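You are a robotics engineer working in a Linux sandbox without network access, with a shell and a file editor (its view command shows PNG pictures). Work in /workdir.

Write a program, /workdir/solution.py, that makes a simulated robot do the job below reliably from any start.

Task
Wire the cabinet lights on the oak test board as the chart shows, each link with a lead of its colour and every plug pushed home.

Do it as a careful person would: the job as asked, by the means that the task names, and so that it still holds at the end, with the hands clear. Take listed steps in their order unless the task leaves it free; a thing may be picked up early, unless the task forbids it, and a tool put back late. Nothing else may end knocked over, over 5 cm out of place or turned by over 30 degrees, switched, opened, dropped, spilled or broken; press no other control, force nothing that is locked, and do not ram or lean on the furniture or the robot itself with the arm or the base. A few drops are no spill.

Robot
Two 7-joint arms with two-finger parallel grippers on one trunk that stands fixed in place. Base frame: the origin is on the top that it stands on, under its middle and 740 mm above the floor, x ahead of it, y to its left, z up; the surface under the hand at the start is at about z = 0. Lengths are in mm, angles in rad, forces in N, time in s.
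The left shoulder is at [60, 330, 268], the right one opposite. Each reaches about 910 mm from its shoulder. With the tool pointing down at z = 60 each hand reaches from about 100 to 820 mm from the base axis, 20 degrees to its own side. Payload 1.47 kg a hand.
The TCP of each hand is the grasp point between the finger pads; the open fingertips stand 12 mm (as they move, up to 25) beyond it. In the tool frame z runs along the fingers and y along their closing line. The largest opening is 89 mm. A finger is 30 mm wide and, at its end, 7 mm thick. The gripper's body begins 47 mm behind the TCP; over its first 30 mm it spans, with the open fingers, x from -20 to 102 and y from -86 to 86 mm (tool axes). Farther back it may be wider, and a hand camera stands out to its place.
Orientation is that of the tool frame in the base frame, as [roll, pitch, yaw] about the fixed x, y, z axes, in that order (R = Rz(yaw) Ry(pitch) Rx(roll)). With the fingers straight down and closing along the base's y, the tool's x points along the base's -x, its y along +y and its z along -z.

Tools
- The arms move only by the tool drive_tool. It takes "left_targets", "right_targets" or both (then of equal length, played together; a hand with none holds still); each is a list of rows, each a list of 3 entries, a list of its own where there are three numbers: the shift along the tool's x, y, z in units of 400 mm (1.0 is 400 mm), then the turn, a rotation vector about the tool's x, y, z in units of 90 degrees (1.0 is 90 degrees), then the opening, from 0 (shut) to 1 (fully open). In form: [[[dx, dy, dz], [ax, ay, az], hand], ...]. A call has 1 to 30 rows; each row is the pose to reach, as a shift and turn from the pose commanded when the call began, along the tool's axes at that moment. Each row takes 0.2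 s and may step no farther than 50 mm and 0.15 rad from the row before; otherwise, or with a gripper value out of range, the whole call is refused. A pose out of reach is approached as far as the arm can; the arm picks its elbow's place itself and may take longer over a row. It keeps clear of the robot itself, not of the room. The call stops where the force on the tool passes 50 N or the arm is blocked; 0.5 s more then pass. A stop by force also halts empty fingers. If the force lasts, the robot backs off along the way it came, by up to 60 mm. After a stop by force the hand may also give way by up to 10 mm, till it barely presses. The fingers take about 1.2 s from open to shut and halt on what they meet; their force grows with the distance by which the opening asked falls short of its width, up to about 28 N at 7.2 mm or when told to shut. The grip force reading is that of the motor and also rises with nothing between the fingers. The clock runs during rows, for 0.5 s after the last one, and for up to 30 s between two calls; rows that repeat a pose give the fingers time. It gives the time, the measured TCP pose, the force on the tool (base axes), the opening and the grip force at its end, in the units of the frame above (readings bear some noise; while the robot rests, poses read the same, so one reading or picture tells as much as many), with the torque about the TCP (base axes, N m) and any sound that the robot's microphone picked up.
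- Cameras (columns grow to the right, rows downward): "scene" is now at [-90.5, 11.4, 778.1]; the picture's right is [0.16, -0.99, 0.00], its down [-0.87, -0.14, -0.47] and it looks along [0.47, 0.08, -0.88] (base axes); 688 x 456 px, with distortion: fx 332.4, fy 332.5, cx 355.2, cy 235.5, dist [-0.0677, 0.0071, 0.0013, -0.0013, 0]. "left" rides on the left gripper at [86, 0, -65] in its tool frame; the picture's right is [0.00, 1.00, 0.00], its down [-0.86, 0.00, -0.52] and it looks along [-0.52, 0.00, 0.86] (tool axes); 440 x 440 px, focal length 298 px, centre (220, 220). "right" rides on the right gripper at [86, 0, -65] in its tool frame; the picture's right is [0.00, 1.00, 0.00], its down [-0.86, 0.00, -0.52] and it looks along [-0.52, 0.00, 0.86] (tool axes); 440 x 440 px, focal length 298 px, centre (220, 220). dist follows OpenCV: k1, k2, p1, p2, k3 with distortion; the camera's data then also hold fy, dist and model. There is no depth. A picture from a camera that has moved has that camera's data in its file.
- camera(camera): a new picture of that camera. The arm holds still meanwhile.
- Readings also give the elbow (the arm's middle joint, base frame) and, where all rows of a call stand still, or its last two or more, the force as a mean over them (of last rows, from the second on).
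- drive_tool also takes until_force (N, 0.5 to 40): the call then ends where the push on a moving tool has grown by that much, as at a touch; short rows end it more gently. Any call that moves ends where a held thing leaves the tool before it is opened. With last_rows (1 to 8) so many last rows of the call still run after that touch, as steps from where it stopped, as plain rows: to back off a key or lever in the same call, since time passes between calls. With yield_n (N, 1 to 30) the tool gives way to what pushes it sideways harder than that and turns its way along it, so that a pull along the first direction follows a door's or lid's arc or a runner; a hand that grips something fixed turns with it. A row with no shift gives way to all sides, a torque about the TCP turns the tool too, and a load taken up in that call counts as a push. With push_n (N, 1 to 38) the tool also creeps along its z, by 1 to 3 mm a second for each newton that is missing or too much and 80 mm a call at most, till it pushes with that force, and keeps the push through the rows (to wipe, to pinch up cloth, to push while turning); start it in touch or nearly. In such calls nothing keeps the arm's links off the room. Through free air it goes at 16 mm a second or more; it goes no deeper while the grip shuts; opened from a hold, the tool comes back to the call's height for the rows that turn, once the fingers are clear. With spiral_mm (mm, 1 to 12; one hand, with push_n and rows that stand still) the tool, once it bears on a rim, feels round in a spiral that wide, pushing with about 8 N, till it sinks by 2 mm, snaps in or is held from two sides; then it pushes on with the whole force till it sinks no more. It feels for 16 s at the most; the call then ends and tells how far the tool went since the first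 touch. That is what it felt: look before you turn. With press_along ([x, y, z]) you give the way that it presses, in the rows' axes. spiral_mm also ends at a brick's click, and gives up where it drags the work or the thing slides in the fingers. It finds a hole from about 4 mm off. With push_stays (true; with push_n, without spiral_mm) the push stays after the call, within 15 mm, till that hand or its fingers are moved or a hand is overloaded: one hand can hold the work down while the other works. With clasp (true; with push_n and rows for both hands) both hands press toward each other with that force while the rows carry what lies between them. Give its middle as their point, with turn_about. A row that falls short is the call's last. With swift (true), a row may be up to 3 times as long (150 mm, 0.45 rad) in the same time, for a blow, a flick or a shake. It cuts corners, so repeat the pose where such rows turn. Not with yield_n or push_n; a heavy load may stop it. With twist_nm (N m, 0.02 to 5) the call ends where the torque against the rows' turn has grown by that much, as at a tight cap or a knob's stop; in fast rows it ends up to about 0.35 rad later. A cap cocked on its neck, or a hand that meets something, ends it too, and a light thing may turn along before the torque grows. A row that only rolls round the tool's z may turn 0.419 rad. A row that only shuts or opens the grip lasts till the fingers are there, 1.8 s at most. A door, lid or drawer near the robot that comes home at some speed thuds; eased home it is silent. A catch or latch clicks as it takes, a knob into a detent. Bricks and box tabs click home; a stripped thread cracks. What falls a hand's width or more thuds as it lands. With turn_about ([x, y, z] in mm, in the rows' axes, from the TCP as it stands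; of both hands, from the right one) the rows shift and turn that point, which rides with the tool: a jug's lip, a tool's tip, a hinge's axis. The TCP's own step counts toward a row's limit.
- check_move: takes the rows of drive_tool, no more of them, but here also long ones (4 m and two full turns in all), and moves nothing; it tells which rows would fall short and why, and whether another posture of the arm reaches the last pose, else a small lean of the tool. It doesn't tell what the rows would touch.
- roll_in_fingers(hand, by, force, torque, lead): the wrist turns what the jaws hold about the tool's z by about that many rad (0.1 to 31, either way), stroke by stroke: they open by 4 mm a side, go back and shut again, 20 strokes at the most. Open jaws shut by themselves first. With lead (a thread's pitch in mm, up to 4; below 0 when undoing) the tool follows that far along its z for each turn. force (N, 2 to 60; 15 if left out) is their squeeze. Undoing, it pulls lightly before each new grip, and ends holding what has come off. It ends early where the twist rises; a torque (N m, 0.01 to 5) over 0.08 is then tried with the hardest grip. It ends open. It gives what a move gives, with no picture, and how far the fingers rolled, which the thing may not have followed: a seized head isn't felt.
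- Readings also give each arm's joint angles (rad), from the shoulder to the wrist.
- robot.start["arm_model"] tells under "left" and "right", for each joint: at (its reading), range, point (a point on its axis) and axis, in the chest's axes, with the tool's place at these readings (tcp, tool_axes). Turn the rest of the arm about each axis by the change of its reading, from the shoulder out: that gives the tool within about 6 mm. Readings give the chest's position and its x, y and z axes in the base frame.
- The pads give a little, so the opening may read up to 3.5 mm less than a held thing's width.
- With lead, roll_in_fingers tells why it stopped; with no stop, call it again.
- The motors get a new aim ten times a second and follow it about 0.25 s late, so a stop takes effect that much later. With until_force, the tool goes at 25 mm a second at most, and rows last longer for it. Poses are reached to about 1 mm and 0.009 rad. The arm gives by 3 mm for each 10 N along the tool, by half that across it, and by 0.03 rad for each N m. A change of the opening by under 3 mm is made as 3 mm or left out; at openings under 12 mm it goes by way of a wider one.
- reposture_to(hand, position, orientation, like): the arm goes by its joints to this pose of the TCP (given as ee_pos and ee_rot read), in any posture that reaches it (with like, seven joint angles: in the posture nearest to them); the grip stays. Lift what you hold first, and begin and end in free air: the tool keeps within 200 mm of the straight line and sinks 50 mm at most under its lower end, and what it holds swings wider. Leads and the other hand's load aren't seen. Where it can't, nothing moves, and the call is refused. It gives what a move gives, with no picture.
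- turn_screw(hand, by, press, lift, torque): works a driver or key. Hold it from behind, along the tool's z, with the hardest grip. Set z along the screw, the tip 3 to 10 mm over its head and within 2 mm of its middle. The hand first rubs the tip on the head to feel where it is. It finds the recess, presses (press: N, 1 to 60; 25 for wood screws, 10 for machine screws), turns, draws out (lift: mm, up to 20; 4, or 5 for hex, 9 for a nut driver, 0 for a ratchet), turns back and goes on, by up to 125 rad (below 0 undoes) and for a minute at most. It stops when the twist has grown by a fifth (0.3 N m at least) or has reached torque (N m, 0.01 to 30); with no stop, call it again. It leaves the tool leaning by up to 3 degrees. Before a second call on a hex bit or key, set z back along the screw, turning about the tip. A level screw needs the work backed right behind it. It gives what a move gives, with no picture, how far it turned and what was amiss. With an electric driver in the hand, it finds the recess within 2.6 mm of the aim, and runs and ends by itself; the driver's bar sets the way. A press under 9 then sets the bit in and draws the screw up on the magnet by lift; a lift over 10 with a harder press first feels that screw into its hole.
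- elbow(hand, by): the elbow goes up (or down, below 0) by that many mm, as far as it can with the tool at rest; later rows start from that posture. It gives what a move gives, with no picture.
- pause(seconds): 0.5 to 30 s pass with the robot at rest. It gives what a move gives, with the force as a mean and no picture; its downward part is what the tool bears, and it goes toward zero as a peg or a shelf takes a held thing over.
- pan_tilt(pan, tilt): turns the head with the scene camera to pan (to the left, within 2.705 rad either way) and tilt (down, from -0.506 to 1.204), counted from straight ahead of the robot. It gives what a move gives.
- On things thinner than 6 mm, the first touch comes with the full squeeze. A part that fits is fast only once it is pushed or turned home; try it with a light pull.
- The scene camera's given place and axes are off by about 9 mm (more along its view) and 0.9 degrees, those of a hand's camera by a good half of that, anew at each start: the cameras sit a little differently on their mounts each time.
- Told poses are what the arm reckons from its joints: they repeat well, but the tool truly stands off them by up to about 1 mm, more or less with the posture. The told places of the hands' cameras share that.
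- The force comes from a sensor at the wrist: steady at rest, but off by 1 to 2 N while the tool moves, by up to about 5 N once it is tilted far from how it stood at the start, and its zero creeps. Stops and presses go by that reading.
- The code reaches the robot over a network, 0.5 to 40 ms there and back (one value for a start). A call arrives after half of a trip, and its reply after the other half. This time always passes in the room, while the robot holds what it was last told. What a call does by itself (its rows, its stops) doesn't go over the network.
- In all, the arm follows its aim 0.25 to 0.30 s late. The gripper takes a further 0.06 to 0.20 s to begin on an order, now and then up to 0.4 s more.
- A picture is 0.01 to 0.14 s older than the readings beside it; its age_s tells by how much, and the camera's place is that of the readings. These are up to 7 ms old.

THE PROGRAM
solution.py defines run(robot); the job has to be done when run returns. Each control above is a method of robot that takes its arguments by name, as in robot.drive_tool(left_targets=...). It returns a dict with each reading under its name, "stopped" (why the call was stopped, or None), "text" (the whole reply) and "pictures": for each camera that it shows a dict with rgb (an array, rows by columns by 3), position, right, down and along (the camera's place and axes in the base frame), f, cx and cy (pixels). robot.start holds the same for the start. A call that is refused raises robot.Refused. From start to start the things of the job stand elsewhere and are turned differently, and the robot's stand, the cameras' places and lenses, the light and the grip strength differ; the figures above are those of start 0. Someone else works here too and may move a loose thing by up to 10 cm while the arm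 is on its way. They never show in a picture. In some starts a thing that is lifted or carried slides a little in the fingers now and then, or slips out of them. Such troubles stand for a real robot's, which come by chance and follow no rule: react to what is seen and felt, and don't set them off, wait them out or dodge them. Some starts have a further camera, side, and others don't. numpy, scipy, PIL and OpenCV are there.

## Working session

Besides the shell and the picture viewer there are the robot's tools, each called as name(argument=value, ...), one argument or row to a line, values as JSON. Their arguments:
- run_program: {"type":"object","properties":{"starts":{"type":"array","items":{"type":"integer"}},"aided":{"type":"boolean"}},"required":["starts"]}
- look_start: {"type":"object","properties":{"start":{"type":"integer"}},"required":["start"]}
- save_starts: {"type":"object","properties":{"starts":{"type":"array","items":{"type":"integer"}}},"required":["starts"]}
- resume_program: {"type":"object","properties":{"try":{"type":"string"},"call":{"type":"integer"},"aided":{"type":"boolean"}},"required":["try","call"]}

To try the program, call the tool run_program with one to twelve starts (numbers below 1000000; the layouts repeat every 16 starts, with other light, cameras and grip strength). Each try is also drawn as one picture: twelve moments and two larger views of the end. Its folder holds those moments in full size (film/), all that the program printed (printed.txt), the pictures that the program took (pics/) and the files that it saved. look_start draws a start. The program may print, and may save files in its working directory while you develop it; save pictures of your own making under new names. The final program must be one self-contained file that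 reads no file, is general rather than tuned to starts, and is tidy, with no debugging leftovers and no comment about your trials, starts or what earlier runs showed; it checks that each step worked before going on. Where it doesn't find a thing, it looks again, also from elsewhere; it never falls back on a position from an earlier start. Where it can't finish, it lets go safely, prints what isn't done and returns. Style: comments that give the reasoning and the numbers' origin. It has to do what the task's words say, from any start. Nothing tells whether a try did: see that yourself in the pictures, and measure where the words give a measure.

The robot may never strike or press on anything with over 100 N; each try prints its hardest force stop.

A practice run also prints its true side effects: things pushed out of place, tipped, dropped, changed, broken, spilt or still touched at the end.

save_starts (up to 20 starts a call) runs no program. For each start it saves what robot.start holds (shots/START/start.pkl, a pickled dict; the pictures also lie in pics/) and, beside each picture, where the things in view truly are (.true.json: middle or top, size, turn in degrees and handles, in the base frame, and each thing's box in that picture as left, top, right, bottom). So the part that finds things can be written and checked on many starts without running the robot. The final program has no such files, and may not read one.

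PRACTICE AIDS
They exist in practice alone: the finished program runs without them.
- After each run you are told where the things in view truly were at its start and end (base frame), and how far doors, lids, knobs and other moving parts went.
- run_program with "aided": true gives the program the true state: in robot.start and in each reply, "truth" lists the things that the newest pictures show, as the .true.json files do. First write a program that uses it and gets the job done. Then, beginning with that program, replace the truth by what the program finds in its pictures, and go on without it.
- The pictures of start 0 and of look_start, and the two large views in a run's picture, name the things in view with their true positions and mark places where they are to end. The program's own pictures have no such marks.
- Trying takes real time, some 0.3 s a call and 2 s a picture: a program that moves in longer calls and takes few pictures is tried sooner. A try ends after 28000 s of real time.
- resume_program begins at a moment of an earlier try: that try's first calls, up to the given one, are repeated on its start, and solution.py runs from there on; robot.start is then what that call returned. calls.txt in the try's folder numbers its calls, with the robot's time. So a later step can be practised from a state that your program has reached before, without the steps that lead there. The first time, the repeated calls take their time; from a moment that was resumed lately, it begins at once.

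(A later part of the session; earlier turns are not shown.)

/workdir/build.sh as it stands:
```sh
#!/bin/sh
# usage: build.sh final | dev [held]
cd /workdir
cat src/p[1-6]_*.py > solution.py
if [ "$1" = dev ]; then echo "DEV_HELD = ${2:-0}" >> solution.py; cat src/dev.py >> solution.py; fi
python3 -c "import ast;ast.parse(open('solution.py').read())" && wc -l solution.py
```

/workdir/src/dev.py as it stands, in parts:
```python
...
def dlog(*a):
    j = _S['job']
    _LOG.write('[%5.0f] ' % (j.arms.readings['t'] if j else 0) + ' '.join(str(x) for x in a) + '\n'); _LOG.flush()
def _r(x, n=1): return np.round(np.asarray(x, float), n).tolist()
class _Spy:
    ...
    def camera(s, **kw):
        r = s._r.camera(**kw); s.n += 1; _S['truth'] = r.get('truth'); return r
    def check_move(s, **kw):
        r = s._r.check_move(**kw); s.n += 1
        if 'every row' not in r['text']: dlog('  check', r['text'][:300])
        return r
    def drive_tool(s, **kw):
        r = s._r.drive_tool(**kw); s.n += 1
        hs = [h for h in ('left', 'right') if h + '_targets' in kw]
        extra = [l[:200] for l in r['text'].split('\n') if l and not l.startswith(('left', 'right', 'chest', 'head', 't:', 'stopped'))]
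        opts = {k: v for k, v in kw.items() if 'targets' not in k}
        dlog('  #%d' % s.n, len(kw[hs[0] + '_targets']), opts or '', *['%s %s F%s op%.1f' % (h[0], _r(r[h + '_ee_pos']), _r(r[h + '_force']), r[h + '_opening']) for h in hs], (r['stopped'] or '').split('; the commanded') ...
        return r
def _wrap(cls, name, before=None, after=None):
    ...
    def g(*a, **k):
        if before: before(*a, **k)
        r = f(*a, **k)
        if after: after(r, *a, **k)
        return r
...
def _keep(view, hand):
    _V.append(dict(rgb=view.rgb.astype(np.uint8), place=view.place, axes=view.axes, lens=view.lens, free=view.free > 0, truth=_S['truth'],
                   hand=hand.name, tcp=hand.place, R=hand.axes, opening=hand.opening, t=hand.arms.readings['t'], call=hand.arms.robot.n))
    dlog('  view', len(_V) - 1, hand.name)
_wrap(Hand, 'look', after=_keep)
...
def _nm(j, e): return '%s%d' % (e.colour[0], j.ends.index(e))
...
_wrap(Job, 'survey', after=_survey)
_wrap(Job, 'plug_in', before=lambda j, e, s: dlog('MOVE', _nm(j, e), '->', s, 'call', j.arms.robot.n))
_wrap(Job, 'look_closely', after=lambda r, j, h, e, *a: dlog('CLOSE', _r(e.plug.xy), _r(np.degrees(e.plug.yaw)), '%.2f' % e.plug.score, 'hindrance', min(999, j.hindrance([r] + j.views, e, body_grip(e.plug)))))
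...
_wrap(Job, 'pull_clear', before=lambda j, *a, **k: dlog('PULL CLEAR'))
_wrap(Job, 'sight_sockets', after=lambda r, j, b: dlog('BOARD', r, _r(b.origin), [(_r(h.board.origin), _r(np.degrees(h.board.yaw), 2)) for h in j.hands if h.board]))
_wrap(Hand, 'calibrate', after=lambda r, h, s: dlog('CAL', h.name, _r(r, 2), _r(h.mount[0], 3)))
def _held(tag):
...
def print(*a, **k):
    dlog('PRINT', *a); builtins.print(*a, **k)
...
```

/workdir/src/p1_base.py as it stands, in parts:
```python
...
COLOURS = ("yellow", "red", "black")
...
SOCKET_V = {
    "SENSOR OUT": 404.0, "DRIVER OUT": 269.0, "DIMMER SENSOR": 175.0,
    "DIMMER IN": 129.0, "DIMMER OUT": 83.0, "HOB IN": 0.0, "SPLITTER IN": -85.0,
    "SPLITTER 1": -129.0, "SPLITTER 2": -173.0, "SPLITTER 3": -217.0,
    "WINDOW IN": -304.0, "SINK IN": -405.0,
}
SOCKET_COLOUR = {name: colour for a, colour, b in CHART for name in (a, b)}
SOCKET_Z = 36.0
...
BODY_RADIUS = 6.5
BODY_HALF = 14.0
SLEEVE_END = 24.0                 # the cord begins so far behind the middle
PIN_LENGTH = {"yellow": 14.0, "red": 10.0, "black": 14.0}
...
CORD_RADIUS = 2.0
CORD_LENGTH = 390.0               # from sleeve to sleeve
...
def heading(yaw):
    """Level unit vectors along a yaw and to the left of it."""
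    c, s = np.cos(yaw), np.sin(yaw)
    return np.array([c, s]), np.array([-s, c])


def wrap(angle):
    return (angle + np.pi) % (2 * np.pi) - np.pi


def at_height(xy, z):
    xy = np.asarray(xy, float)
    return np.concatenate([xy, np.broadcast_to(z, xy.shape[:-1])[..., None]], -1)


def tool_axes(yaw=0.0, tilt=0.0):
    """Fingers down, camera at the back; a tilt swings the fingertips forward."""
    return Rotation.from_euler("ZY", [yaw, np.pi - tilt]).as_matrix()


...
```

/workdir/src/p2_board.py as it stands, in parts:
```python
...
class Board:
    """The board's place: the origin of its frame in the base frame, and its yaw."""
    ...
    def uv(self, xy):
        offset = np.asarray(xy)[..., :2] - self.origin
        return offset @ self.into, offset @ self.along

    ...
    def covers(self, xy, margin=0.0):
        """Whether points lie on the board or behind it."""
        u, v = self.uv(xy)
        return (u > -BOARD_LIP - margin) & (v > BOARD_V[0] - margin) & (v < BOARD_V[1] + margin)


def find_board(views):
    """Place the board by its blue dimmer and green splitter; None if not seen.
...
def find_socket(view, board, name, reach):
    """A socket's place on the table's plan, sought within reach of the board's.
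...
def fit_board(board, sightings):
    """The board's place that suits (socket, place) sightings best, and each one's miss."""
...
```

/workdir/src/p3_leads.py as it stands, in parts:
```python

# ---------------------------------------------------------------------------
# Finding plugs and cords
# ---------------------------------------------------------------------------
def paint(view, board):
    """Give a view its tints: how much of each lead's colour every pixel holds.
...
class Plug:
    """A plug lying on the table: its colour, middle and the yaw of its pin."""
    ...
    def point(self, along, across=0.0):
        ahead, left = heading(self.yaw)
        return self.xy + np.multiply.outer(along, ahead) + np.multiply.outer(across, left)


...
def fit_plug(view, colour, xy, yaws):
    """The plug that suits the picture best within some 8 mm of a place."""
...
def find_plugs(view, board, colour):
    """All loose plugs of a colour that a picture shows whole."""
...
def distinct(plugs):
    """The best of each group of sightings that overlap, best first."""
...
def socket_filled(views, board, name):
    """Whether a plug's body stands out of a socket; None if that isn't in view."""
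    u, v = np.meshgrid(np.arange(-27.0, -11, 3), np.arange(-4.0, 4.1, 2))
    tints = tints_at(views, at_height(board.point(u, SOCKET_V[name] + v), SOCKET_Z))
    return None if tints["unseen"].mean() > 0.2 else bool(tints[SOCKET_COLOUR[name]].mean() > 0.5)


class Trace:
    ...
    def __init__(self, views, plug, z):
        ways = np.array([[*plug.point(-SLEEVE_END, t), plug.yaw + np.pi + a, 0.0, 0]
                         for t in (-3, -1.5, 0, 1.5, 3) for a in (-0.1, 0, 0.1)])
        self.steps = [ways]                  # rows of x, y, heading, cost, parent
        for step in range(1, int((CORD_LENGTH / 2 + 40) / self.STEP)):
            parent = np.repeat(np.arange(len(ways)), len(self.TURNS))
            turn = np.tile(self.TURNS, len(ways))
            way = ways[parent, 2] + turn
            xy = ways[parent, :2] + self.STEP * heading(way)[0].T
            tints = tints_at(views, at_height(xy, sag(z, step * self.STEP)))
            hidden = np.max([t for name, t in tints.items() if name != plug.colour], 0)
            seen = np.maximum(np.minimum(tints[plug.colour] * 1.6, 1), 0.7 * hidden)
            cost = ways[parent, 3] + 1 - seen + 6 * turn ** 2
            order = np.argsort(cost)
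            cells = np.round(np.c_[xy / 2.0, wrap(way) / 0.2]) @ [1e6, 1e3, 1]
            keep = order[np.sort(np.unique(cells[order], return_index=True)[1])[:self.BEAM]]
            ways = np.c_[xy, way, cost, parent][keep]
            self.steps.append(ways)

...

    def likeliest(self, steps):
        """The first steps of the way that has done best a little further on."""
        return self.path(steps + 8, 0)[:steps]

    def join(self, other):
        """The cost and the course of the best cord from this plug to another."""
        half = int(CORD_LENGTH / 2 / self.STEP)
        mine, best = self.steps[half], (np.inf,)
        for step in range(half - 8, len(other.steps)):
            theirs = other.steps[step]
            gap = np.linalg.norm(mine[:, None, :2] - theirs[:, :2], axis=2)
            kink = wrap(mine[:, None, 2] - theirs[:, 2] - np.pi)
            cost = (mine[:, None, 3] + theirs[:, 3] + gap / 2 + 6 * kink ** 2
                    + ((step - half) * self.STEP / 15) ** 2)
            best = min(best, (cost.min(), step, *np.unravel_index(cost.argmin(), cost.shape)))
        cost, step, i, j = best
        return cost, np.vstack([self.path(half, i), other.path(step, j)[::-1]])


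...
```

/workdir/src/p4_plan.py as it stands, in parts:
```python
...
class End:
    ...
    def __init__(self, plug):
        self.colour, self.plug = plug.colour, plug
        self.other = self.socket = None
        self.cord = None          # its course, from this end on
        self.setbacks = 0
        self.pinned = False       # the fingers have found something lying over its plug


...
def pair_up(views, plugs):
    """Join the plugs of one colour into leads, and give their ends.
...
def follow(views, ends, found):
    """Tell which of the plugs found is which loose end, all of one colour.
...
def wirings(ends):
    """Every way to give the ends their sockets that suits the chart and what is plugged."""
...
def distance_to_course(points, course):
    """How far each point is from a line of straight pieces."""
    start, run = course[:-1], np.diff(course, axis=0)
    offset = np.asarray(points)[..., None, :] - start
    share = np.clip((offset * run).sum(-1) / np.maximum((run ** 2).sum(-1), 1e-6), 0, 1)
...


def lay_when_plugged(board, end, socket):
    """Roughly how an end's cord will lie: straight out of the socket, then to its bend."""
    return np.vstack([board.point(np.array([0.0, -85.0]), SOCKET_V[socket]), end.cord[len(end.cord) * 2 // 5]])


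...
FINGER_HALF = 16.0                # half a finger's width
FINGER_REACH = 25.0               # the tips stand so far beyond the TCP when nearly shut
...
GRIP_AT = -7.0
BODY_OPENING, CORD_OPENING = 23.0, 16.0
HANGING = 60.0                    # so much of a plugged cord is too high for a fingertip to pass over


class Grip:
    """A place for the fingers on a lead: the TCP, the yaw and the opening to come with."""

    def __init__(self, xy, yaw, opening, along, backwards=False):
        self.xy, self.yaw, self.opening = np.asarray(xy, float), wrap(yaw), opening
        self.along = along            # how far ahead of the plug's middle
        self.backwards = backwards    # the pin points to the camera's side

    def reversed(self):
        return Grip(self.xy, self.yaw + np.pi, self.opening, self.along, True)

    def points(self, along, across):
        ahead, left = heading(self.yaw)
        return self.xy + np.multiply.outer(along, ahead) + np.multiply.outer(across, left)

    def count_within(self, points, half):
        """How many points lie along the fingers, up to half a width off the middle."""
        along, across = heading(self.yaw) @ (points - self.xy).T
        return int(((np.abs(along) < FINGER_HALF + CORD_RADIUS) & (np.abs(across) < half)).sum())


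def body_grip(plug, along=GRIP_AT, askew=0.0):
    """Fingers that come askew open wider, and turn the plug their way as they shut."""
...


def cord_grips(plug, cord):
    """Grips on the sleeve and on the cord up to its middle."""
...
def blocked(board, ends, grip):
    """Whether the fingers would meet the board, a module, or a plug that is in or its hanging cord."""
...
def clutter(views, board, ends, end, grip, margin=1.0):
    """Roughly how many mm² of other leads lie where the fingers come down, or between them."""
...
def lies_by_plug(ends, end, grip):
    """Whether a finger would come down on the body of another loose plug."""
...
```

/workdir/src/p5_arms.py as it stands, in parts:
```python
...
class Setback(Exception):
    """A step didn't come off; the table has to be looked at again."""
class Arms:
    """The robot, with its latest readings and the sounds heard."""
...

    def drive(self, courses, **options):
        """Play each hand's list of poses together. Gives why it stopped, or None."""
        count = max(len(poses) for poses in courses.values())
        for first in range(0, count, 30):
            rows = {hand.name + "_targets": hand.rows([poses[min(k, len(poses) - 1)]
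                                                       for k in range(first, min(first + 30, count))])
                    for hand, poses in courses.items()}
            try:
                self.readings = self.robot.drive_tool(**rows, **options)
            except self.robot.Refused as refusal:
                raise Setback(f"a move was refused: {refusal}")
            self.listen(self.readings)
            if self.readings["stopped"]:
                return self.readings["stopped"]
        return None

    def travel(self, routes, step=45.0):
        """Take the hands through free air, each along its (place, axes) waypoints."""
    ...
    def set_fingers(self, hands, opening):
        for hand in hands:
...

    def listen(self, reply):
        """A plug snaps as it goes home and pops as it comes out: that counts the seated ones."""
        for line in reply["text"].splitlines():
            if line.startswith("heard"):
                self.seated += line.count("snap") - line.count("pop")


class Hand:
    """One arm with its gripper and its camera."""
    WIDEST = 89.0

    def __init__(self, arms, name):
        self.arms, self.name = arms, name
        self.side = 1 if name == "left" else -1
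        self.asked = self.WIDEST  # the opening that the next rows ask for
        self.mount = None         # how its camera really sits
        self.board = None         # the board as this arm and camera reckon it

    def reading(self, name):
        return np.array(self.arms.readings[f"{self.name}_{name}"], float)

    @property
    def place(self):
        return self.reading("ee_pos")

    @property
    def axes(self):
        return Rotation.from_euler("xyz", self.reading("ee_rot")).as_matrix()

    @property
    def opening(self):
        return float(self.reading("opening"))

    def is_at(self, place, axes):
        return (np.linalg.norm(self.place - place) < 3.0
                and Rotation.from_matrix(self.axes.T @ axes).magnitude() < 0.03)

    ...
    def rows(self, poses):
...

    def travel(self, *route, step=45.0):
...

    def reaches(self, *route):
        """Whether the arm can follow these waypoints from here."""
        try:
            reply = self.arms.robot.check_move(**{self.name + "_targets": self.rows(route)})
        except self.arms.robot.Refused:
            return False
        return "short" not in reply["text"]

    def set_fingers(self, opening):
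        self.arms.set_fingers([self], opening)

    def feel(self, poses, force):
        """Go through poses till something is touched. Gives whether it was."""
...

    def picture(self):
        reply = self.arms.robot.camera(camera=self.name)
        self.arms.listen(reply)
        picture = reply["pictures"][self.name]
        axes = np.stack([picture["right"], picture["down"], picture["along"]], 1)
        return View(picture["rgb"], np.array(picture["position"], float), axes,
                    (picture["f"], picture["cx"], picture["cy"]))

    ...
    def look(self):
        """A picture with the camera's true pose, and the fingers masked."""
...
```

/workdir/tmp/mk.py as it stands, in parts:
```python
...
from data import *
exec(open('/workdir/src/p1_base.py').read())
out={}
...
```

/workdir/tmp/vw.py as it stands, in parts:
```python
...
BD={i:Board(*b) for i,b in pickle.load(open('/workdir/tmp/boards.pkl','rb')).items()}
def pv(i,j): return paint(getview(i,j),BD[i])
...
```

```bash
cd /workdir && cp -r src tmp/src_v1 && python3 - <<'E'
import re
def sub(f,a,b,cnt=1):
    s=open(f).read(); assert a in s,(f,a[:60]); open(f,'w').write(s.replace(a,b,cnt))
sub('src/p1_base.py','''    """Fingers down, camera at the back; a tilt swings the fingertips forward."""
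    return Rotation.from_euler("ZY", [yaw, np.pi - tilt]).as_matrix()''','''    """Fingers down and the camera towards the yaw; a tilt swings the fingertips that way too."""
    return Rotation.from_euler("ZYX", [yaw, -tilt, np.pi]).as_matrix()''')

# --- plan
s=open('src/p4_plan.py').read()
a=s.index('def lay_when_plugged'); b=s.index('# ---------------------------------------------------------------------------\n# Room for the fingers')
s=s[:a]+'''def best_wiring(board, ends):
    """The sockets that the ends reach by the shortest ways sideways.

    A long way drags a cord through the other leads. Counting the squares keeps
    the leads, and the two legs of each, in their order from left to right.
    """
    v = {end: board.uv(end.plug.xy)[1] for end in ends}
    return min(wirings(ends), key=lambda wiring: sum((v[end] - SOCKET_V[wiring[end]]) ** 2 for end in ends))


def harm(board, ends, end, socket):
    """How badly plugging an end in now would bury or sweep each other loose plug, 0 to 1.

    Its cord will run straight out of the socket, and from there to its bend.
    """
    leg = np.vstack([end.plug.xy, end.cord[:len(end.cord) * 2 // 5]])
    lay = np.vstack([board.point(np.array([0.0, -85.0]), SOCKET_V[socket]), leg[-1]])
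    swept = np.vstack([lay, leg[::-1]]).astype(np.float32)
    harms = {}
    for other in ends:
        if other is not end and other.socket is None:
            xy = other.plug.point(GRIP_AT)
            buried = np.clip((40 - distance_to_course(xy, lay)) / 20, 0, 1)
            passed = cv2.pointPolygonTest(swept, tuple(xy.tolist()), True) > 2 * BODY_RADIUS
            harms[other] = max(buried, 0.7 * passed)
    return harms


def folded(board, end, socket):
    """Where a loose end lies out of the way: beside its plugged partner, as the cord's bend wants it.

    45 mm to the side leaves room for the fingers between any two sockets.
    """
    v = SOCKET_V[end.other.socket]
    return Plug(end.colour, board.point(-48.0, v + 45.0 * np.sign(SOCKET_V[socket] - v)), board.yaw)


def next_move(board, ends, hindered):
    """The end to take next, its socket, and a place to park it if it isn't to go in yet.

    The move that harms the other loose plugs least comes first: waiting only
    lessens the harm of the rest. Some links cross, so two ends can each be in
    the other's way; the one whose partner is in already then steps aside.
    """
    wiring = best_wiring(board, ends)
    harms = {end: harm(board, ends, end, wiring[end]) for end in ends if end.socket is None}

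    def trouble(end):
        return hindered[end] + 0.3 * end.setbacks

    def way(end):
        return abs(board.uv(end.plug.xy)[1] - SOCKET_V[wiring[end]])

    moves = [(sum(harms[end].values()) + trouble(end) + way(end) / 1000, end, None) for end in harms]
    for end in harms:
        spot = end.other.socket and not end.parked and folded(board, end, wiring[end])
        if spot and np.linalg.norm(spot.xy - end.plug.xy) > 20:
            in_way = [other for other in harms if harms[other].get(end, 0) > 0.3]
            moves += [(sum(harms[other].values()) - harms[other][end] + way(other) / 1000 + trouble(end) + 0.3,
                       end, spot) for other in in_way]
    _, end, spot = min(moves, key=lambda move: move[0])
    return end, wiring[end], spot


'''+s[b:]
s=s.replace('''        self.setbacks = 0
''','''        self.setbacks = 0
        self.parked = False
''')
a=s.index('class Grip:'); b=s.index('    def points(self')
s=s[:a]+'''class Grip:
    """A place for the fingers on a lead: the TCP, the yaw and the opening to come with."""

    def __init__(self, xy, yaw, opening, along):
        self.xy, self.yaw, self.opening = np.asarray(xy, float), wrap(yaw), opening
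        self.along = along            # how far ahead of the plug's middle
        # The wrist can't turn all the way round: past 2.1 rad it takes the lead the other way about.
        self.backwards = abs(self.yaw) > WRIST_TURN
        self.hand_yaw = wrap(self.yaw + np.pi * self.backwards)

'''+s[b:]
s=s.replace('''HANGING = 60.0 ''','''WRIST_TURN = 2.1                  # the last joint's 3.05, less the arm's own yaw of up to 0.9
HANGING = 60.0 ''').replace("        # The wrist can't turn all the way round: past 2.1 rad it takes the lead the other way about.\n","        # The wrist can't turn all the way round, so it may take the lead the other way about.\n")
open('src/p4_plan.py','w').write(s)

# --- arms
sub('src/p5_arms.py','''    def drive(self, courses, **options):''','''    def call(self, control, **arguments):
        """Use a control, and listen: a plug snaps as it goes home and pops as it comes out."""
        try:
            reply = getattr(self.robot, control)(**arguments)
        except self.robot.Refused as refusal:
            raise Setback(f"{control} was refused: {refusal}")
        for line in reply["text"].splitlines():
            if line.startswith("heard"):
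                self.seated += line.count("snap") - line.count("pop")
        return reply

    def drive(self, courses, **options):''')
sub('src/p5_arms.py','''            try:
                self.readings = self.robot.drive_tool(**rows, **options)
            except self.robot.Refused as refusal:
                raise Setback(f"a move was refused: {refusal}")
            self.listen(self.readings)
''','''            self.readings = self.call("drive_tool", **rows, **options)
''')
s=open('src/p5_arms.py').read()
a=s.index('\n    def listen('); b=s.index('\n\nclass Hand:')
s=s[:a]+s[b:]
a=s.index('    def reaches('); b=s.index('    def set_fingers(self, opening)')
s=s[:a]+'''    def reaches(self, *route):
        """Whether the arm can follow these waypoints from here."""
        return "short" not in self.arms.call("check_move", **{self.name + "_targets": self.rows(route)})["text"]

    def take_posture(self, place, axes, joints):
        """Go to a pose by the joints, in the posture nearest to some angles."""
        self.arms.readings = self.arms.call(
            "reposture_to", hand=self.name, position=list(map(float, place)),
            orientation=Rotation.from_matrix(axes).as_euler("xyz").tolist(), like=list(joints))

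'''+s[b:]
s=s.replace('''        reply = self.arms.robot.camera(camera=self.name)
        self.arms.listen(reply)
        picture = reply["pictures"][self.name]
''','''        picture = self.arms.call("camera", camera=self.name)["pictures"][self.name]
''')
open('src/p5_arms.py','w').write(s)
sub('src/p3_leads.py','''0.7 * hidden)
''','''0.7 * hidden)
            seen *= ~views[0].board.covers(xy, 3.0)
''')
s=open('src/p3_leads.py').read()
a=s.index('    def likeliest'); b=s.index('    def join(')
open('src/p3_leads.py','w').write(s[:a]+s[b:])
E
cat > src/p6_job.py <<'E'


# ---------------------------------------------------------------------------
# The job
# ---------------------------------------------------------------------------

HOVER_Z, HOVER_TILT = 115.0, 0.35         # for a close look; the camera is then 58 mm ahead of the TCP
CARRY_Z = 80.0        # the fingertips clear the plugs that are in by 12 mm
SURVEY_Z, SURVEY_TILT = 330.0, 0.3        # a picture then spans 580 by 400 mm of the table
HANDS_APART = 320.0   # two grippers side by side take 172 mm, and one may be turned or draw a plug aside
OVER_CORD = 4.7       # fingertips this high pass over a cord and still reach below a plug's axis
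PLUG_WIDTHS = 9.5, 14.0                   # what the opening reads on a 13 mm body: the pads give
# Joint angles with the elbow up. A hand sees the sockets only with its camera
# at the back, near an end of its last joint's range; it works with the camera
# in front, in the middle of that range.
CAMERA_BACK = (1.0, -0.5, -0.7, 2.2, -0.4, 1.5, -2.6)
CAMERA_FRONT = (0.4, -0.5, -0.1, 2.2, 0.0, 1.5, 0.3)


class Job:
    def __init__(self, robot):
        self.arms = Arms(robot)
        self.hands = self.arms.hands
        self.board, self.ends, self.views = None, [], []
        self.failed_grips = []

    @property
    def plugged(self):
        return [end.socket for end in self.ends if end.socket]

    # -- Looking ------------------------------------------------------------

    def look_from(self, places, axes):
        """A picture from each hand, the left one at the first place."""
        for hand in self.hands:
            hand.asked = Hand.WIDEST
        self.arms.travel({hand: [(np.array(place), axes)] * 2 for hand, place in zip(self.hands, places)})
        if min(hand.opening for hand in self.hands) < Hand.WIDEST - 3:
            self.arms.set_fingers(self.hands, Hand.WIDEST)
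        return [hand.look() for hand in self.hands]

    def calibrate(self):
        """Fit both cameras' mounts, with light wood behind the black fingers."""
        for x, y in ((260.0, 330.0), (230.0, 220.0), (280.0, 400.0)):
            poses = {hand: (np.array([x, hand.side * y, 250.0]), tool_axes(np.pi, 0.3)) for hand in self.hands}
            for hand in self.hands:
                if hand.joints[6] > 0:
                    hand.take_posture(*poses[hand], CAMERA_BACK)
            self.arms.travel({hand: [pose] for hand, pose in poses.items()})
            shots = {hand: [] for hand in self.hands}
            for opening in (27.0, 53.0, Hand.WIDEST):
                self.arms.set_fingers(self.hands, opening)
                for hand in self.hands:
                    shots[hand].append((hand.picture(), hand.opening))
            if min([hand.calibrate(shots[hand]) for hand in self.hands]) > 0.7:
                return

    def locate_board(self):
        """Find the board from high up, then let each hand sight its sockets from near."""
        views = []
        for x, y, spread in ((383, 0, 230), (420, 0, 160), (330, 120, 170), (330, -120, 170)):
            views += self.look_from([(x, y + spread, SURVEY_Z), (x, y - spread, SURVEY_Z)],
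                                    tool_axes(np.pi, SURVEY_TILT))
            board = find_board(views)
            if board and self.sight_sockets(board):
                return
        raise Setback("the board wasn't found")

    def sight_sockets(self, board):
        stops = [self.look_from([at_height(board.point(-45.0, v), 95.0) for v in pair],
                                tool_axes(board.yaw + np.pi, -0.3))
                 for pair in ((20.0, -350.0), (175.0, -173.0), (336.0, -40.0))]
        for hand, views in zip(self.hands, zip(*stops)):
            hand.board = board
            for reach in (9.0, 3.0):
                sightings = [(name, find_socket(view, hand.board, name, reach))
                             for view in views for name in SOCKET_V
                             if abs(SOCKET_V[name] - board.uv(view.place)[1]) < 95]
                sightings = [(name, place) for name, place in sightings if place is not None]
                if len(sightings) < 3:
                    return False
                hand.board, miss = fit_board(hand.board, sightings)
            if np.median(miss) > 1.5:
                return False
        left, right = (hand.board for hand in self.hands)
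        self.board = Board((left.origin + right.origin) / 2, (left.yaw + right.yaw) / 2)
        return True

    def straighten_arms(self):
        """Bring an arm whose elbow or wrist has wandered far back to its working posture."""
        askew = [hand for hand in self.hands if np.abs(hand.joints - CAMERA_FRONT)[[2, 4, 6]].max() > 1.3]
        if askew:
            places = {hand: np.array([330.0, hand.side * 270.0, SURVEY_Z - 50]) for hand in self.hands}
            self.arms.travel({hand: [(place, hand.axes)] for hand, place in places.items()})
            for hand in askew:
                hand.take_posture(places[hand], tool_axes(0.0, SURVEY_TILT), CAMERA_FRONT)

    def survey(self):
        """Look over the table, and from further places while a plug or socket isn't seen."""
        self.straighten_arms()
        self.views = []
        for u, v, spread in ((-170, -10, 235), (-170, 130, 250), (-170, -130, 250), (-120, 0, 165)):
            places = [at_height(self.board.point(u, v + hand.side * spread), SURVEY_Z) for hand in self.hands]
            self.views += [paint(view, self.board) for view in self.look_from(places, tool_axes(0.0, SURVEY_TILT))]
            all_seen = self.check_sockets()
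            found = {colour: distinct([plug for view in self.views
                                       for plug in find_plugs(view, self.board, colour)])
                     for colour in COLOURS}
            wanted = {colour: sum(c == colour and name not in self.plugged
                                  for name, c in SOCKET_COLOUR.items()) for colour in COLOURS}
            if all_seen and all(sum(plug.score > 0.6 for plug in found[c]) >= wanted[c] for c in COLOURS):
                break
        for colour in COLOURS:
            if len(found[colour]) < wanted[colour]:
                raise Setback(f"a {colour} plug wasn't found")
        for colour in COLOURS:
            ends = [end for end in self.ends if end.colour == colour]
            if ends:
                follow(self.views, ends, found[colour][:wanted[colour] + 2])
            else:
                self.ends += pair_up(self.views, found[colour][:wanted[colour]])

    def check_sockets(self):
        """Strike off plugs that have left their sockets. Gives whether all were in view."""
        filled = {end: socket_filled(self.views, self.board, end.socket) for end in self.ends if end.socket}
        for end, seen in filled.items():
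            if seen is False:
                print(f"The plug has come out of {end.socket}.")
                end.socket = None
        return None not in filled.values()

    def hover(self, hand, xy, inner):
        """Bring a hand's camera over a place. It will work as far in as inner, so the other makes way."""
        hand.asked = BODY_OPENING
        idle = self.hands[hand is self.hands[0]]
        aside = idle.place
        aside[1] = idle.side * max(idle.side * aside[1], HANDS_APART - min(inner, hand.side * xy[1]))
        u, v = self.board.uv(xy)
        pose = at_height(self.board.point(min(u, -20.0) - 68.0, v), HOVER_Z), tool_axes(self.board.yaw, HOVER_TILT)
        self.arms.travel({hand: [pose] * 2, idle: [(aside, idle.axes)]})

    def look_closely(self, hand, end):
        """Place an end's plug anew from near. Gives the picture."""
        view = paint(hand.look(), self.board)
        plug = fit_plug(view, end.colour, end.plug.xy, end.plug.yaw + np.linspace(-0.3, 0.3, 5))
        if plug.score < 0.5:
            raise Setback("the plug isn't where it was")
        end.plug = plug
        return view

    # -- Taking hold --------------------------------------------------------

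    def hindrance(self, views, end, grip, margin=1.0):
        if blocked(self.board, self.ends, grip) or lies_by_plug(self.ends, end, grip):
            return np.inf
        failures = sum(np.linalg.norm(grip.xy - xy) < 8 for xy in self.failed_grips)
        return clutter(views, self.board, self.ends, end, grip, margin) + 300 * failures

    def proper_grips(self, views, end):
        """The grips from which an end's plug can be pushed home, with what speaks against each."""
        grips = {}
        for along, askew in itertools.product((GRIP_AT, GRIP_AT - 3, GRIP_AT - 6), (0, 0.2, -0.2, 0.4, -0.4)):
            grip = body_grip(end.plug, along, askew)
            grips[grip] = (np.inf if grip.backwards
                           else self.hindrance(views, end, grip) + 15 * (GRIP_AT - along) + 300 * abs(askew))
        return grips

    def best_in_reach(self, hand, grips):
        """Of grips with their costs, the cheapest that a hand can make from where it hovers."""
        for grip in sorted(grips, key=grips.get)[:6]:
            if grips[grip] < np.inf and hand.reaches(*[(at_height(grip.xy, z), tool_axes(grip.hand_yaw))
                                                       for z in (CARRY_Z, FINGER_REACH)]):
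                return grip
        return None

    def come_down(self, hand, grip):
        """Set the fingertips down lightly. Gives how high over the table they stand."""
        axes = tool_axes(grip.hand_yaw)
        hand.asked = grip.opening
        hand.travel((at_height(grip.xy, CARRY_Z + 10), axes), (at_height(grip.xy, FINGER_REACH + 21), axes), step=30.0)
        heights = np.r_[np.arange(18.0, 5.0, -3), np.arange(4.5, -4.1, -1.2)]
        hand.feel([(at_height(grip.xy, FINGER_REACH + z), axes) for z in heights], 3.0)
        return hand.place[2] - FINGER_REACH

    def take_plug(self, hand, end, grip):
        """Shut the fingers on a plug's body. Gives the TCP's height over its axis.

        With a cord under a fingertip or caught beside the plug, they take it
        by its upper part instead, just over the cord.
        """
        height = self.come_down(hand, grip)
        if height < 2.0:
            hand.set_fingers(0.0)
            if hand.opening < PLUG_WIDTHS[1]:
                return self.require_plug(hand)
            hand.set_fingers(grip.opening)
        if height < OVER_CORD + 1.0:
            hand.travel((at_height(hand.place[:2], FINGER_REACH + OVER_CORD), hand.axes))
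            hand.set_fingers(0.0)
            if hand.opening < PLUG_WIDTHS[1]:
                return self.require_plug(hand) - 1.0      # it may lie on the cord
        end.pinned = True
        raise Setback("something lies over the plug")

    def require_plug(self, hand):
        if hand.opening < PLUG_WIDTHS[0]:
            raise Setback("the fingers have no plug between them")
        return hand.place[2] - BODY_RADIUS

    def let_go(self, hand, opening=BODY_OPENING):
        hand.set_fingers(opening)
        hand.travel((at_height(hand.place[:2], HOVER_Z), hand.axes), step=25.0)

    # -- Making room --------------------------------------------------------

    def slack(self, end, grip, xy):
        """How much cord is to spare towards the other end, with this grip at a place."""
        rest = CORD_LENGTH + SLEEVE_END + grip.along
        return rest - np.linalg.norm(xy - end.other.plug.point(-SLEEVE_END)) - 2 * SOCKET_Z

    def free_spot(self, hand, end, grip):
        """A free patch of the table near the hand, for the plug in it."""
        yaw = self.board.yaw if not grip.backwards else grip.yaw - np.sign(grip.yaw) * np.pi / 2
        spots = [Plug(end.colour, self.board.point(u, self.board.uv(hand.place)[1] + dv), yaw)
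                 for u in (-70.0, -90.0, -115.0, -140.0, -170.0, -200.0) for dv in np.arange(-90.0, 91, 15)]

        def cost(spot):
            crowd = min(self.hindrance(self.views, end, body_grip(spot), 7.0), 2000)
            taut = max(-self.slack(end, grip, spot.point(grip.along)), 0)
            return crowd + 20 * taut + 0.7 * np.linalg.norm(spot.xy - hand.place[:2])

        return min(spots, key=cost)

    def lay_down(self, hand, end, grip, spot, z):
        """Carry the plug in the hand to a spot at the height z, and lay it there."""
        xy, axes = spot.point(grip.along), tool_axes(spot.yaw + np.pi * grip.backwards)
        end.plug = spot
        hand.travel((at_height(hand.place[:2], z), hand.axes), (at_height(xy, z), axes),
                    (at_height(xy, FINGER_REACH + 12), axes), step=15.0)
        hand.feel([(at_height(xy, FINGER_REACH + h), axes) for h in np.arange(10.0, -0.1, -2)], 3.0)
        self.let_go(hand, grip.opening)

    def pull_clear(self, hand, end, views):
        """Draw a plug out from where it can't be gripped, by its tail or its cord."""
        plug = end.plug
        grips = [body_grip(plug, along) for along in (-18.0, -23.0)] + cord_grips(plug, end.cord)
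        grip = self.best_in_reach(hand, {grip: 3 * self.hindrance(views, end, grip) - 0.5 * grip.along
                                         for grip in grips})
        if grip is None:
            raise Setback("there is no room to take the lead anywhere")
        self.failed_grips.append(grip.xy)
        rigid = grip.along > -SLEEVE_END - FINGER_HALF + 3
        if self.come_down(hand, grip) > (OVER_CORD + 1.0 if rigid else 2.0):
            raise Setback("the fingers came down on something")
        hand.set_fingers(0.0)
        if hand.opening < 1.5 or hand.opening > (PLUG_WIDTHS[1] if rigid else 2 * CORD_RADIUS + 0.5):
            raise Setback("the fingers haven't the lead alone")
        back = -heading(grip.yaw)[0]
        pulls = np.arange(10.0, 40.0 if rigid else 70.0 + 15 * min(end.setbacks, 3), 5)
        pulls = [pull for pull in pulls if self.slack(end, grip, grip.xy + pull * back) > 0
                 and not blocked(self.board, self.ends, Grip(grip.xy + pull * back, grip.yaw, grip.opening, 0))]
        shift = max(pulls, default=0.0) * back
        start, axes = hand.place, hand.axes
        hand.travel((start + [0, 0, 5.0], axes), (start + np.r_[shift, 5.0], axes), step=8.0)
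        plug.xy, end.pinned = plug.xy + shift, False
        if rigid:
            self.lay_down(hand, end, grip, self.free_spot(hand, end, grip), FINGER_REACH + 21)
        else:
            self.let_go(hand, grip.opening)

    # -- Plugging in --------------------------------------------------------

    def move_plug(self, end, socket, spot):
        """Take an end's plug to its socket, or to a spot on the table if one is given."""
        place = spot.xy if spot else self.board.socket(socket)
        hand = self.hands[int(place[1] + end.plug.xy[1] < 0)]
        self.hover(hand, end.plug.xy, hand.side * place[1])
        views = [self.look_closely(hand, end)] + self.views
        grip = None if end.pinned else self.best_in_reach(hand, self.proper_grips(views, end))
        if grip is None:
            self.pull_clear(hand, end, views)
            return
        over_axis = self.take_plug(hand, end, grip)
        if spot:
            end.parked = True
            self.lay_down(hand, end, grip, spot, FINGER_REACH + 21)
            return
        self.carry(hand, end, socket, grip, over_axis)
        if not self.push_home(hand, socket, grip):
            self.draw_back(hand, socket)
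            self.lay_down(hand, end, grip, self.free_spot(hand, end, grip), CARRY_Z)
            raise Setback("the plug didn't snap in")
        end.socket = socket
        end.plug = Plug(end.colour, self.board.point(-BODY_HALF, SOCKET_V[socket]), self.board.yaw)
        self.let_go(hand)

    def carry(self, hand, end, socket, grip, over_axis):
        """Bring the pin 8 mm before its socket, by a low way in front of the plugs that are in."""
        board, v = hand.board, SOCKET_V[socket]
        axes = tool_axes(board.yaw)
        touch = grip.along - BODY_HALF - PIN_LENGTH[end.colour]
        u, v_here = board.uv(hand.place)
        try:
            hand.travel((at_height(hand.place[:2], CARRY_Z), hand.axes),
                        (at_height(board.point(min(u, -70.0), v_here + np.clip(v - v_here, -20, 20)), CARRY_Z), hand.axes),
                        (at_height(board.point(-70.0, v), CARRY_Z), axes),
                        (at_height(board.point(touch - 8, v), SOCKET_Z + over_axis), axes), step=20.0)
        finally:
            end.plug = Plug(end.colour, hand.place[:2], board.yaw)
        self.require_plug(hand)

    def push_home(self, hand, socket, grip):
        """Feel the pin to the module, find the hole and push. Gives whether it snapped in."""
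        board, v = hand.board, SOCKET_V[socket]
        axes, z = tool_axes(board.yaw), hand.place[2]
        seated, home = self.arms.seated, grip.along - BODY_HALF
        hand.feel([(at_height(board.point(u, v), z), axes)
                   for u in np.arange(board.uv(hand.place)[0] + 1.2, home + 2, 1.2)], 3.0)
        hand.push(25.0, spiral_mm=5.0)
        if self.arms.seated <= seated and board.uv(hand.place)[0] > home - 8:
            hand.push(35.0)       # the pin is in its hole, but stiff
        return self.arms.seated > seated

    def draw_back(self, hand, socket):
        axes = tool_axes(hand.board.yaw)
        xy = hand.place[:2] - 25 * hand.board.into
        hand.travel((at_height(xy, hand.place[2]), hand.axes), step=5.0)
        hand.travel((at_height(hand.board.point(-75.0, SOCKET_V[socket]), CARRY_Z), axes), step=20.0)

    # -- The whole ----------------------------------------------------------

    def work(self):
        self.calibrate()
        self.locate_board()
        for _ in range(26):
            self.survey()
            if len(self.plugged) == len(SOCKET_V):
                return
            hindered = {end: min(min(self.proper_grips(self.views, end).values()) / 800 + end.pinned, 0.6)
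                        for end in self.ends if not end.socket}
            end, socket, spot = next_move(self.board, self.ends, hindered)
            try:
                self.move_plug(end, socket, spot)
            except Setback as setback:
                print(f"{socket}: {setback}")
                end.setbacks += 1
                for hand in self.hands:
                    if hand.place[2] < HOVER_Z - 5:
                        self.let_go(hand, max(BODY_OPENING, hand.opening + 6))


def run(robot):
    Job(robot).work()
E
python3 - <<'E'
def sub(f,a,b,cnt=1):
    s=open(f).read(); assert a in s,(f,a[:60]); open(f,'w').write(s.replace(a,b,cnt))
sub('/workdir/src/p5_arms.py','''    def is_at(''','''    @property
    def joints(self):
        return self.reading("joint angles")

    def is_at(''')
sub('/workdir/src/p5_arms.py','''    def picture(self):''','''    def push(self, force, **options):
        """Press towards the camera's side for 2 s, or as long as a spiral takes."""
        self.arms.drive({self: [(self.place, self.axes)] * 10}, push_n=force, press_along=[1, 0, 0], **options)

    def picture(self):''')
sub('/workdir/src/dev.py',"_wrap(Job, 'plug_in', before=lambda j, e, s: dlog('MOVE', _nm(j, e), '->', s, 'call', j.arms.robot.n))","_wrap(Job, 'move_plug', before=lambda j, e, s, p: dlog('MOVE', _nm(j, e), '->', 'PARK' if p else s, 'call', j.arms.robot.n))")
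sub('/workdir/src/dev.py',"    def check_move(s","""    def reposture_to(s, **kw):
        r = s._r.reposture_to(**kw); s.n += 1
        dlog('REPOSTURE', kw['hand'], _r(r[kw['hand'] + '_joint angles']), r['stopped'])
        return r
    def check_move(s""")
sub('/workdir/src/dev.py',"dlog('  view', len(_V) - 1, hand.name)","dlog('  view', len(_V) - 1, hand.name, _r(hand.joints))")
sub('/workdir/src/dev.py',"[(_r(h.board.origin), _r(np.degrees(h.board.yaw), 2)) for h in j.hands if h.board]))","[(_r(h.board.origin), _r(np.degrees(h.board.yaw), 2)) for h in j.hands if h.board]))\n_wrap(Job, 'push_home', after=lambda r, j, h, s, g: dlog('PUSHED', r, h.name, 'du %.1f dv %.1f z %.1f' % (h.board.uv(h.place)[0] - g.along + BODY_HALF, h.board.uv(h.place)[1] - SOCKET_V[s], h.place[2])))")
E
cat > tmp/t9.py <<'E'
exec(open('/workdir/tmp/vw.py').read())
# static rehearsal of the planner on the 16 first surveys
for i in range(16):
    V=[pv(i,j) for j in(7,8)]; b=BD[i]; ends=[]
    for c,n in zip(COLOURS,(2,4,6)): ends+=pair_up(V,distinct([p for v in V for p in find_plugs(v,b,c)])[:n])
    names={}
    for c in COLOURS:
        L=sorted([e for e in ends if e.colour==c and e.plug.xy[1]>e.other.plug.xy[1]],key=lambda e:-e.plug.xy[1])
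        for k,e in enumerate(L): names[e]=c[0]+str(k+1)+'L'; names[e.other]=c[0]+str(k+1)+'R'
    out=[]
    while any(e.socket is None for e in ends):
        e,s,spot=next_move(b,ends,{e:0 for e in ends})
        h=sum(harm(b,ends,e,s).values())
        if spot: e.plug=spot; e.parked=True; out.append(names[e]+'park')
        else: e.socket=s; e.plug=Plug(e.colour,b.point(-14,SOCKET_V[s]),0); out.append('%s%d%s'%(names[e],SOCKET_V[s],'(%.1f)'%h if h>0.1 else ''))
    print(i,' '.join(out))
E
python3 tmp/t9.py; ./build.sh dev
```

```text
0 r2L83 r1R129 b3R-405 b1R-129 y1L404 r2Rpark b1L0 r2R-85 y1Rpark r1L269 y1R175 b3Lpark b2R-304 b2L-217 b3L-173
1 r1R129 r2L83 y1L404 b3R-405 r1L269 y1R175 r2Rpark b1L0 b3Lpark b2R-304 b2L-217 b1R-129 r2R-85 b3L-173
2 r1R129 r2L83 b1R-129 b3R-405 y1L404 r2Rpark b1L0 r2R-85 b3Lpark b2R-304 b2L-217 b3L-173 r1Lpark y1Rpark r1L269 y1R175
3 r2L83 r1R129 b3R-405 y1L404 b1R-129(0.2) r2Rpark b1L0 r2R-85 y1Rpark r1L269 y1R175 b3Lpark b2R-304 b2L-217 b3L-173
4 r2L83 b1L0 r1R129 y1L404 b3R-405 y1Rpark r1L269 y1R175 b3Lpark b2R-304 b2L-217 b1R-129 r2R-85 b3L-173
5 r2L83 b1L0 y1L404 b3R-405 b1R-129 r2R-85 b3Lpark b2R-304 b2L-217 b3L-173 y1Rpark r1L269 r1R129 y1R175
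6 r2L83 r1R129 b3R-405 y1R175 r1L269 y1L404 r2Rpark b1L0 b3Lpark b2R-304 b2L-217 b1R-129 r2R-85 b3L-173
7 r1R129 r2L83 y1L404 b3R-405 r1L269 y1R175 r2Rpark b1L0(0.1) b3Lpark b2R-304 b2L-217 b1R-129 r2R-85 b3L-173
8 r1R129 b3R-405 r2L83 y1L404 b3L-173 b2R-304 b2L-217 b1R-129 r2Rpark b1L0(0.1) r2R-85 y1Rpark r1L269 y1R175
9 r1R129 r2L83 y1L404 b3R-405 b2R-304 b2Lpark b1R-129 b3L-173 b2L-217 r2Rpark b1L0(0.1) r2R-85 y1Rpark r1L269 y1R175
10 r1R129 b1R-129 r2L83 b3R-405 y1L404 r2Rpark b1L0 r2R-85 y1Rpark r1L269 y1R175 b3Lpark b2R-304 b2L-217 b3L-173
11 r2L83 r1L269 y1L404 b3R-405 r1R129 b3L-173 y1R175 b2R-304 b2L-217 b1R-129 b1Lpark b1L0(0.5) r2R-85
12 r2L83 r1R129 b1L0 b3R-405 y1R175 r1L269 y1L404 b3Lpark b2R-304 b2L-217 b1R-129 r2R-85 b3L-173
13 r2L83 r1R129 b1L0 y1L404 b3R-405 r1L269 y1R175 r2R-85(0.1) b3Lpark b2R-304 b2L-217 b1R-129 b3L-173
14 r1R129 r2L83 b3R-405 y1L404 r1Lpark r2Rpark b1L0 r2R-85 y1Rpark r1L269 y1R175 b3Lpark b2R-304 b2L-217 b1R-129 b3L-173
15 b3R-405 b1L0 y1L404 y1R175 r1L269 b3Lpark b2R-304 b2L-217 b1R-129 r2R-85 b3L-173 r2Lpark r1R129 r2L83
1385 solution.py
```

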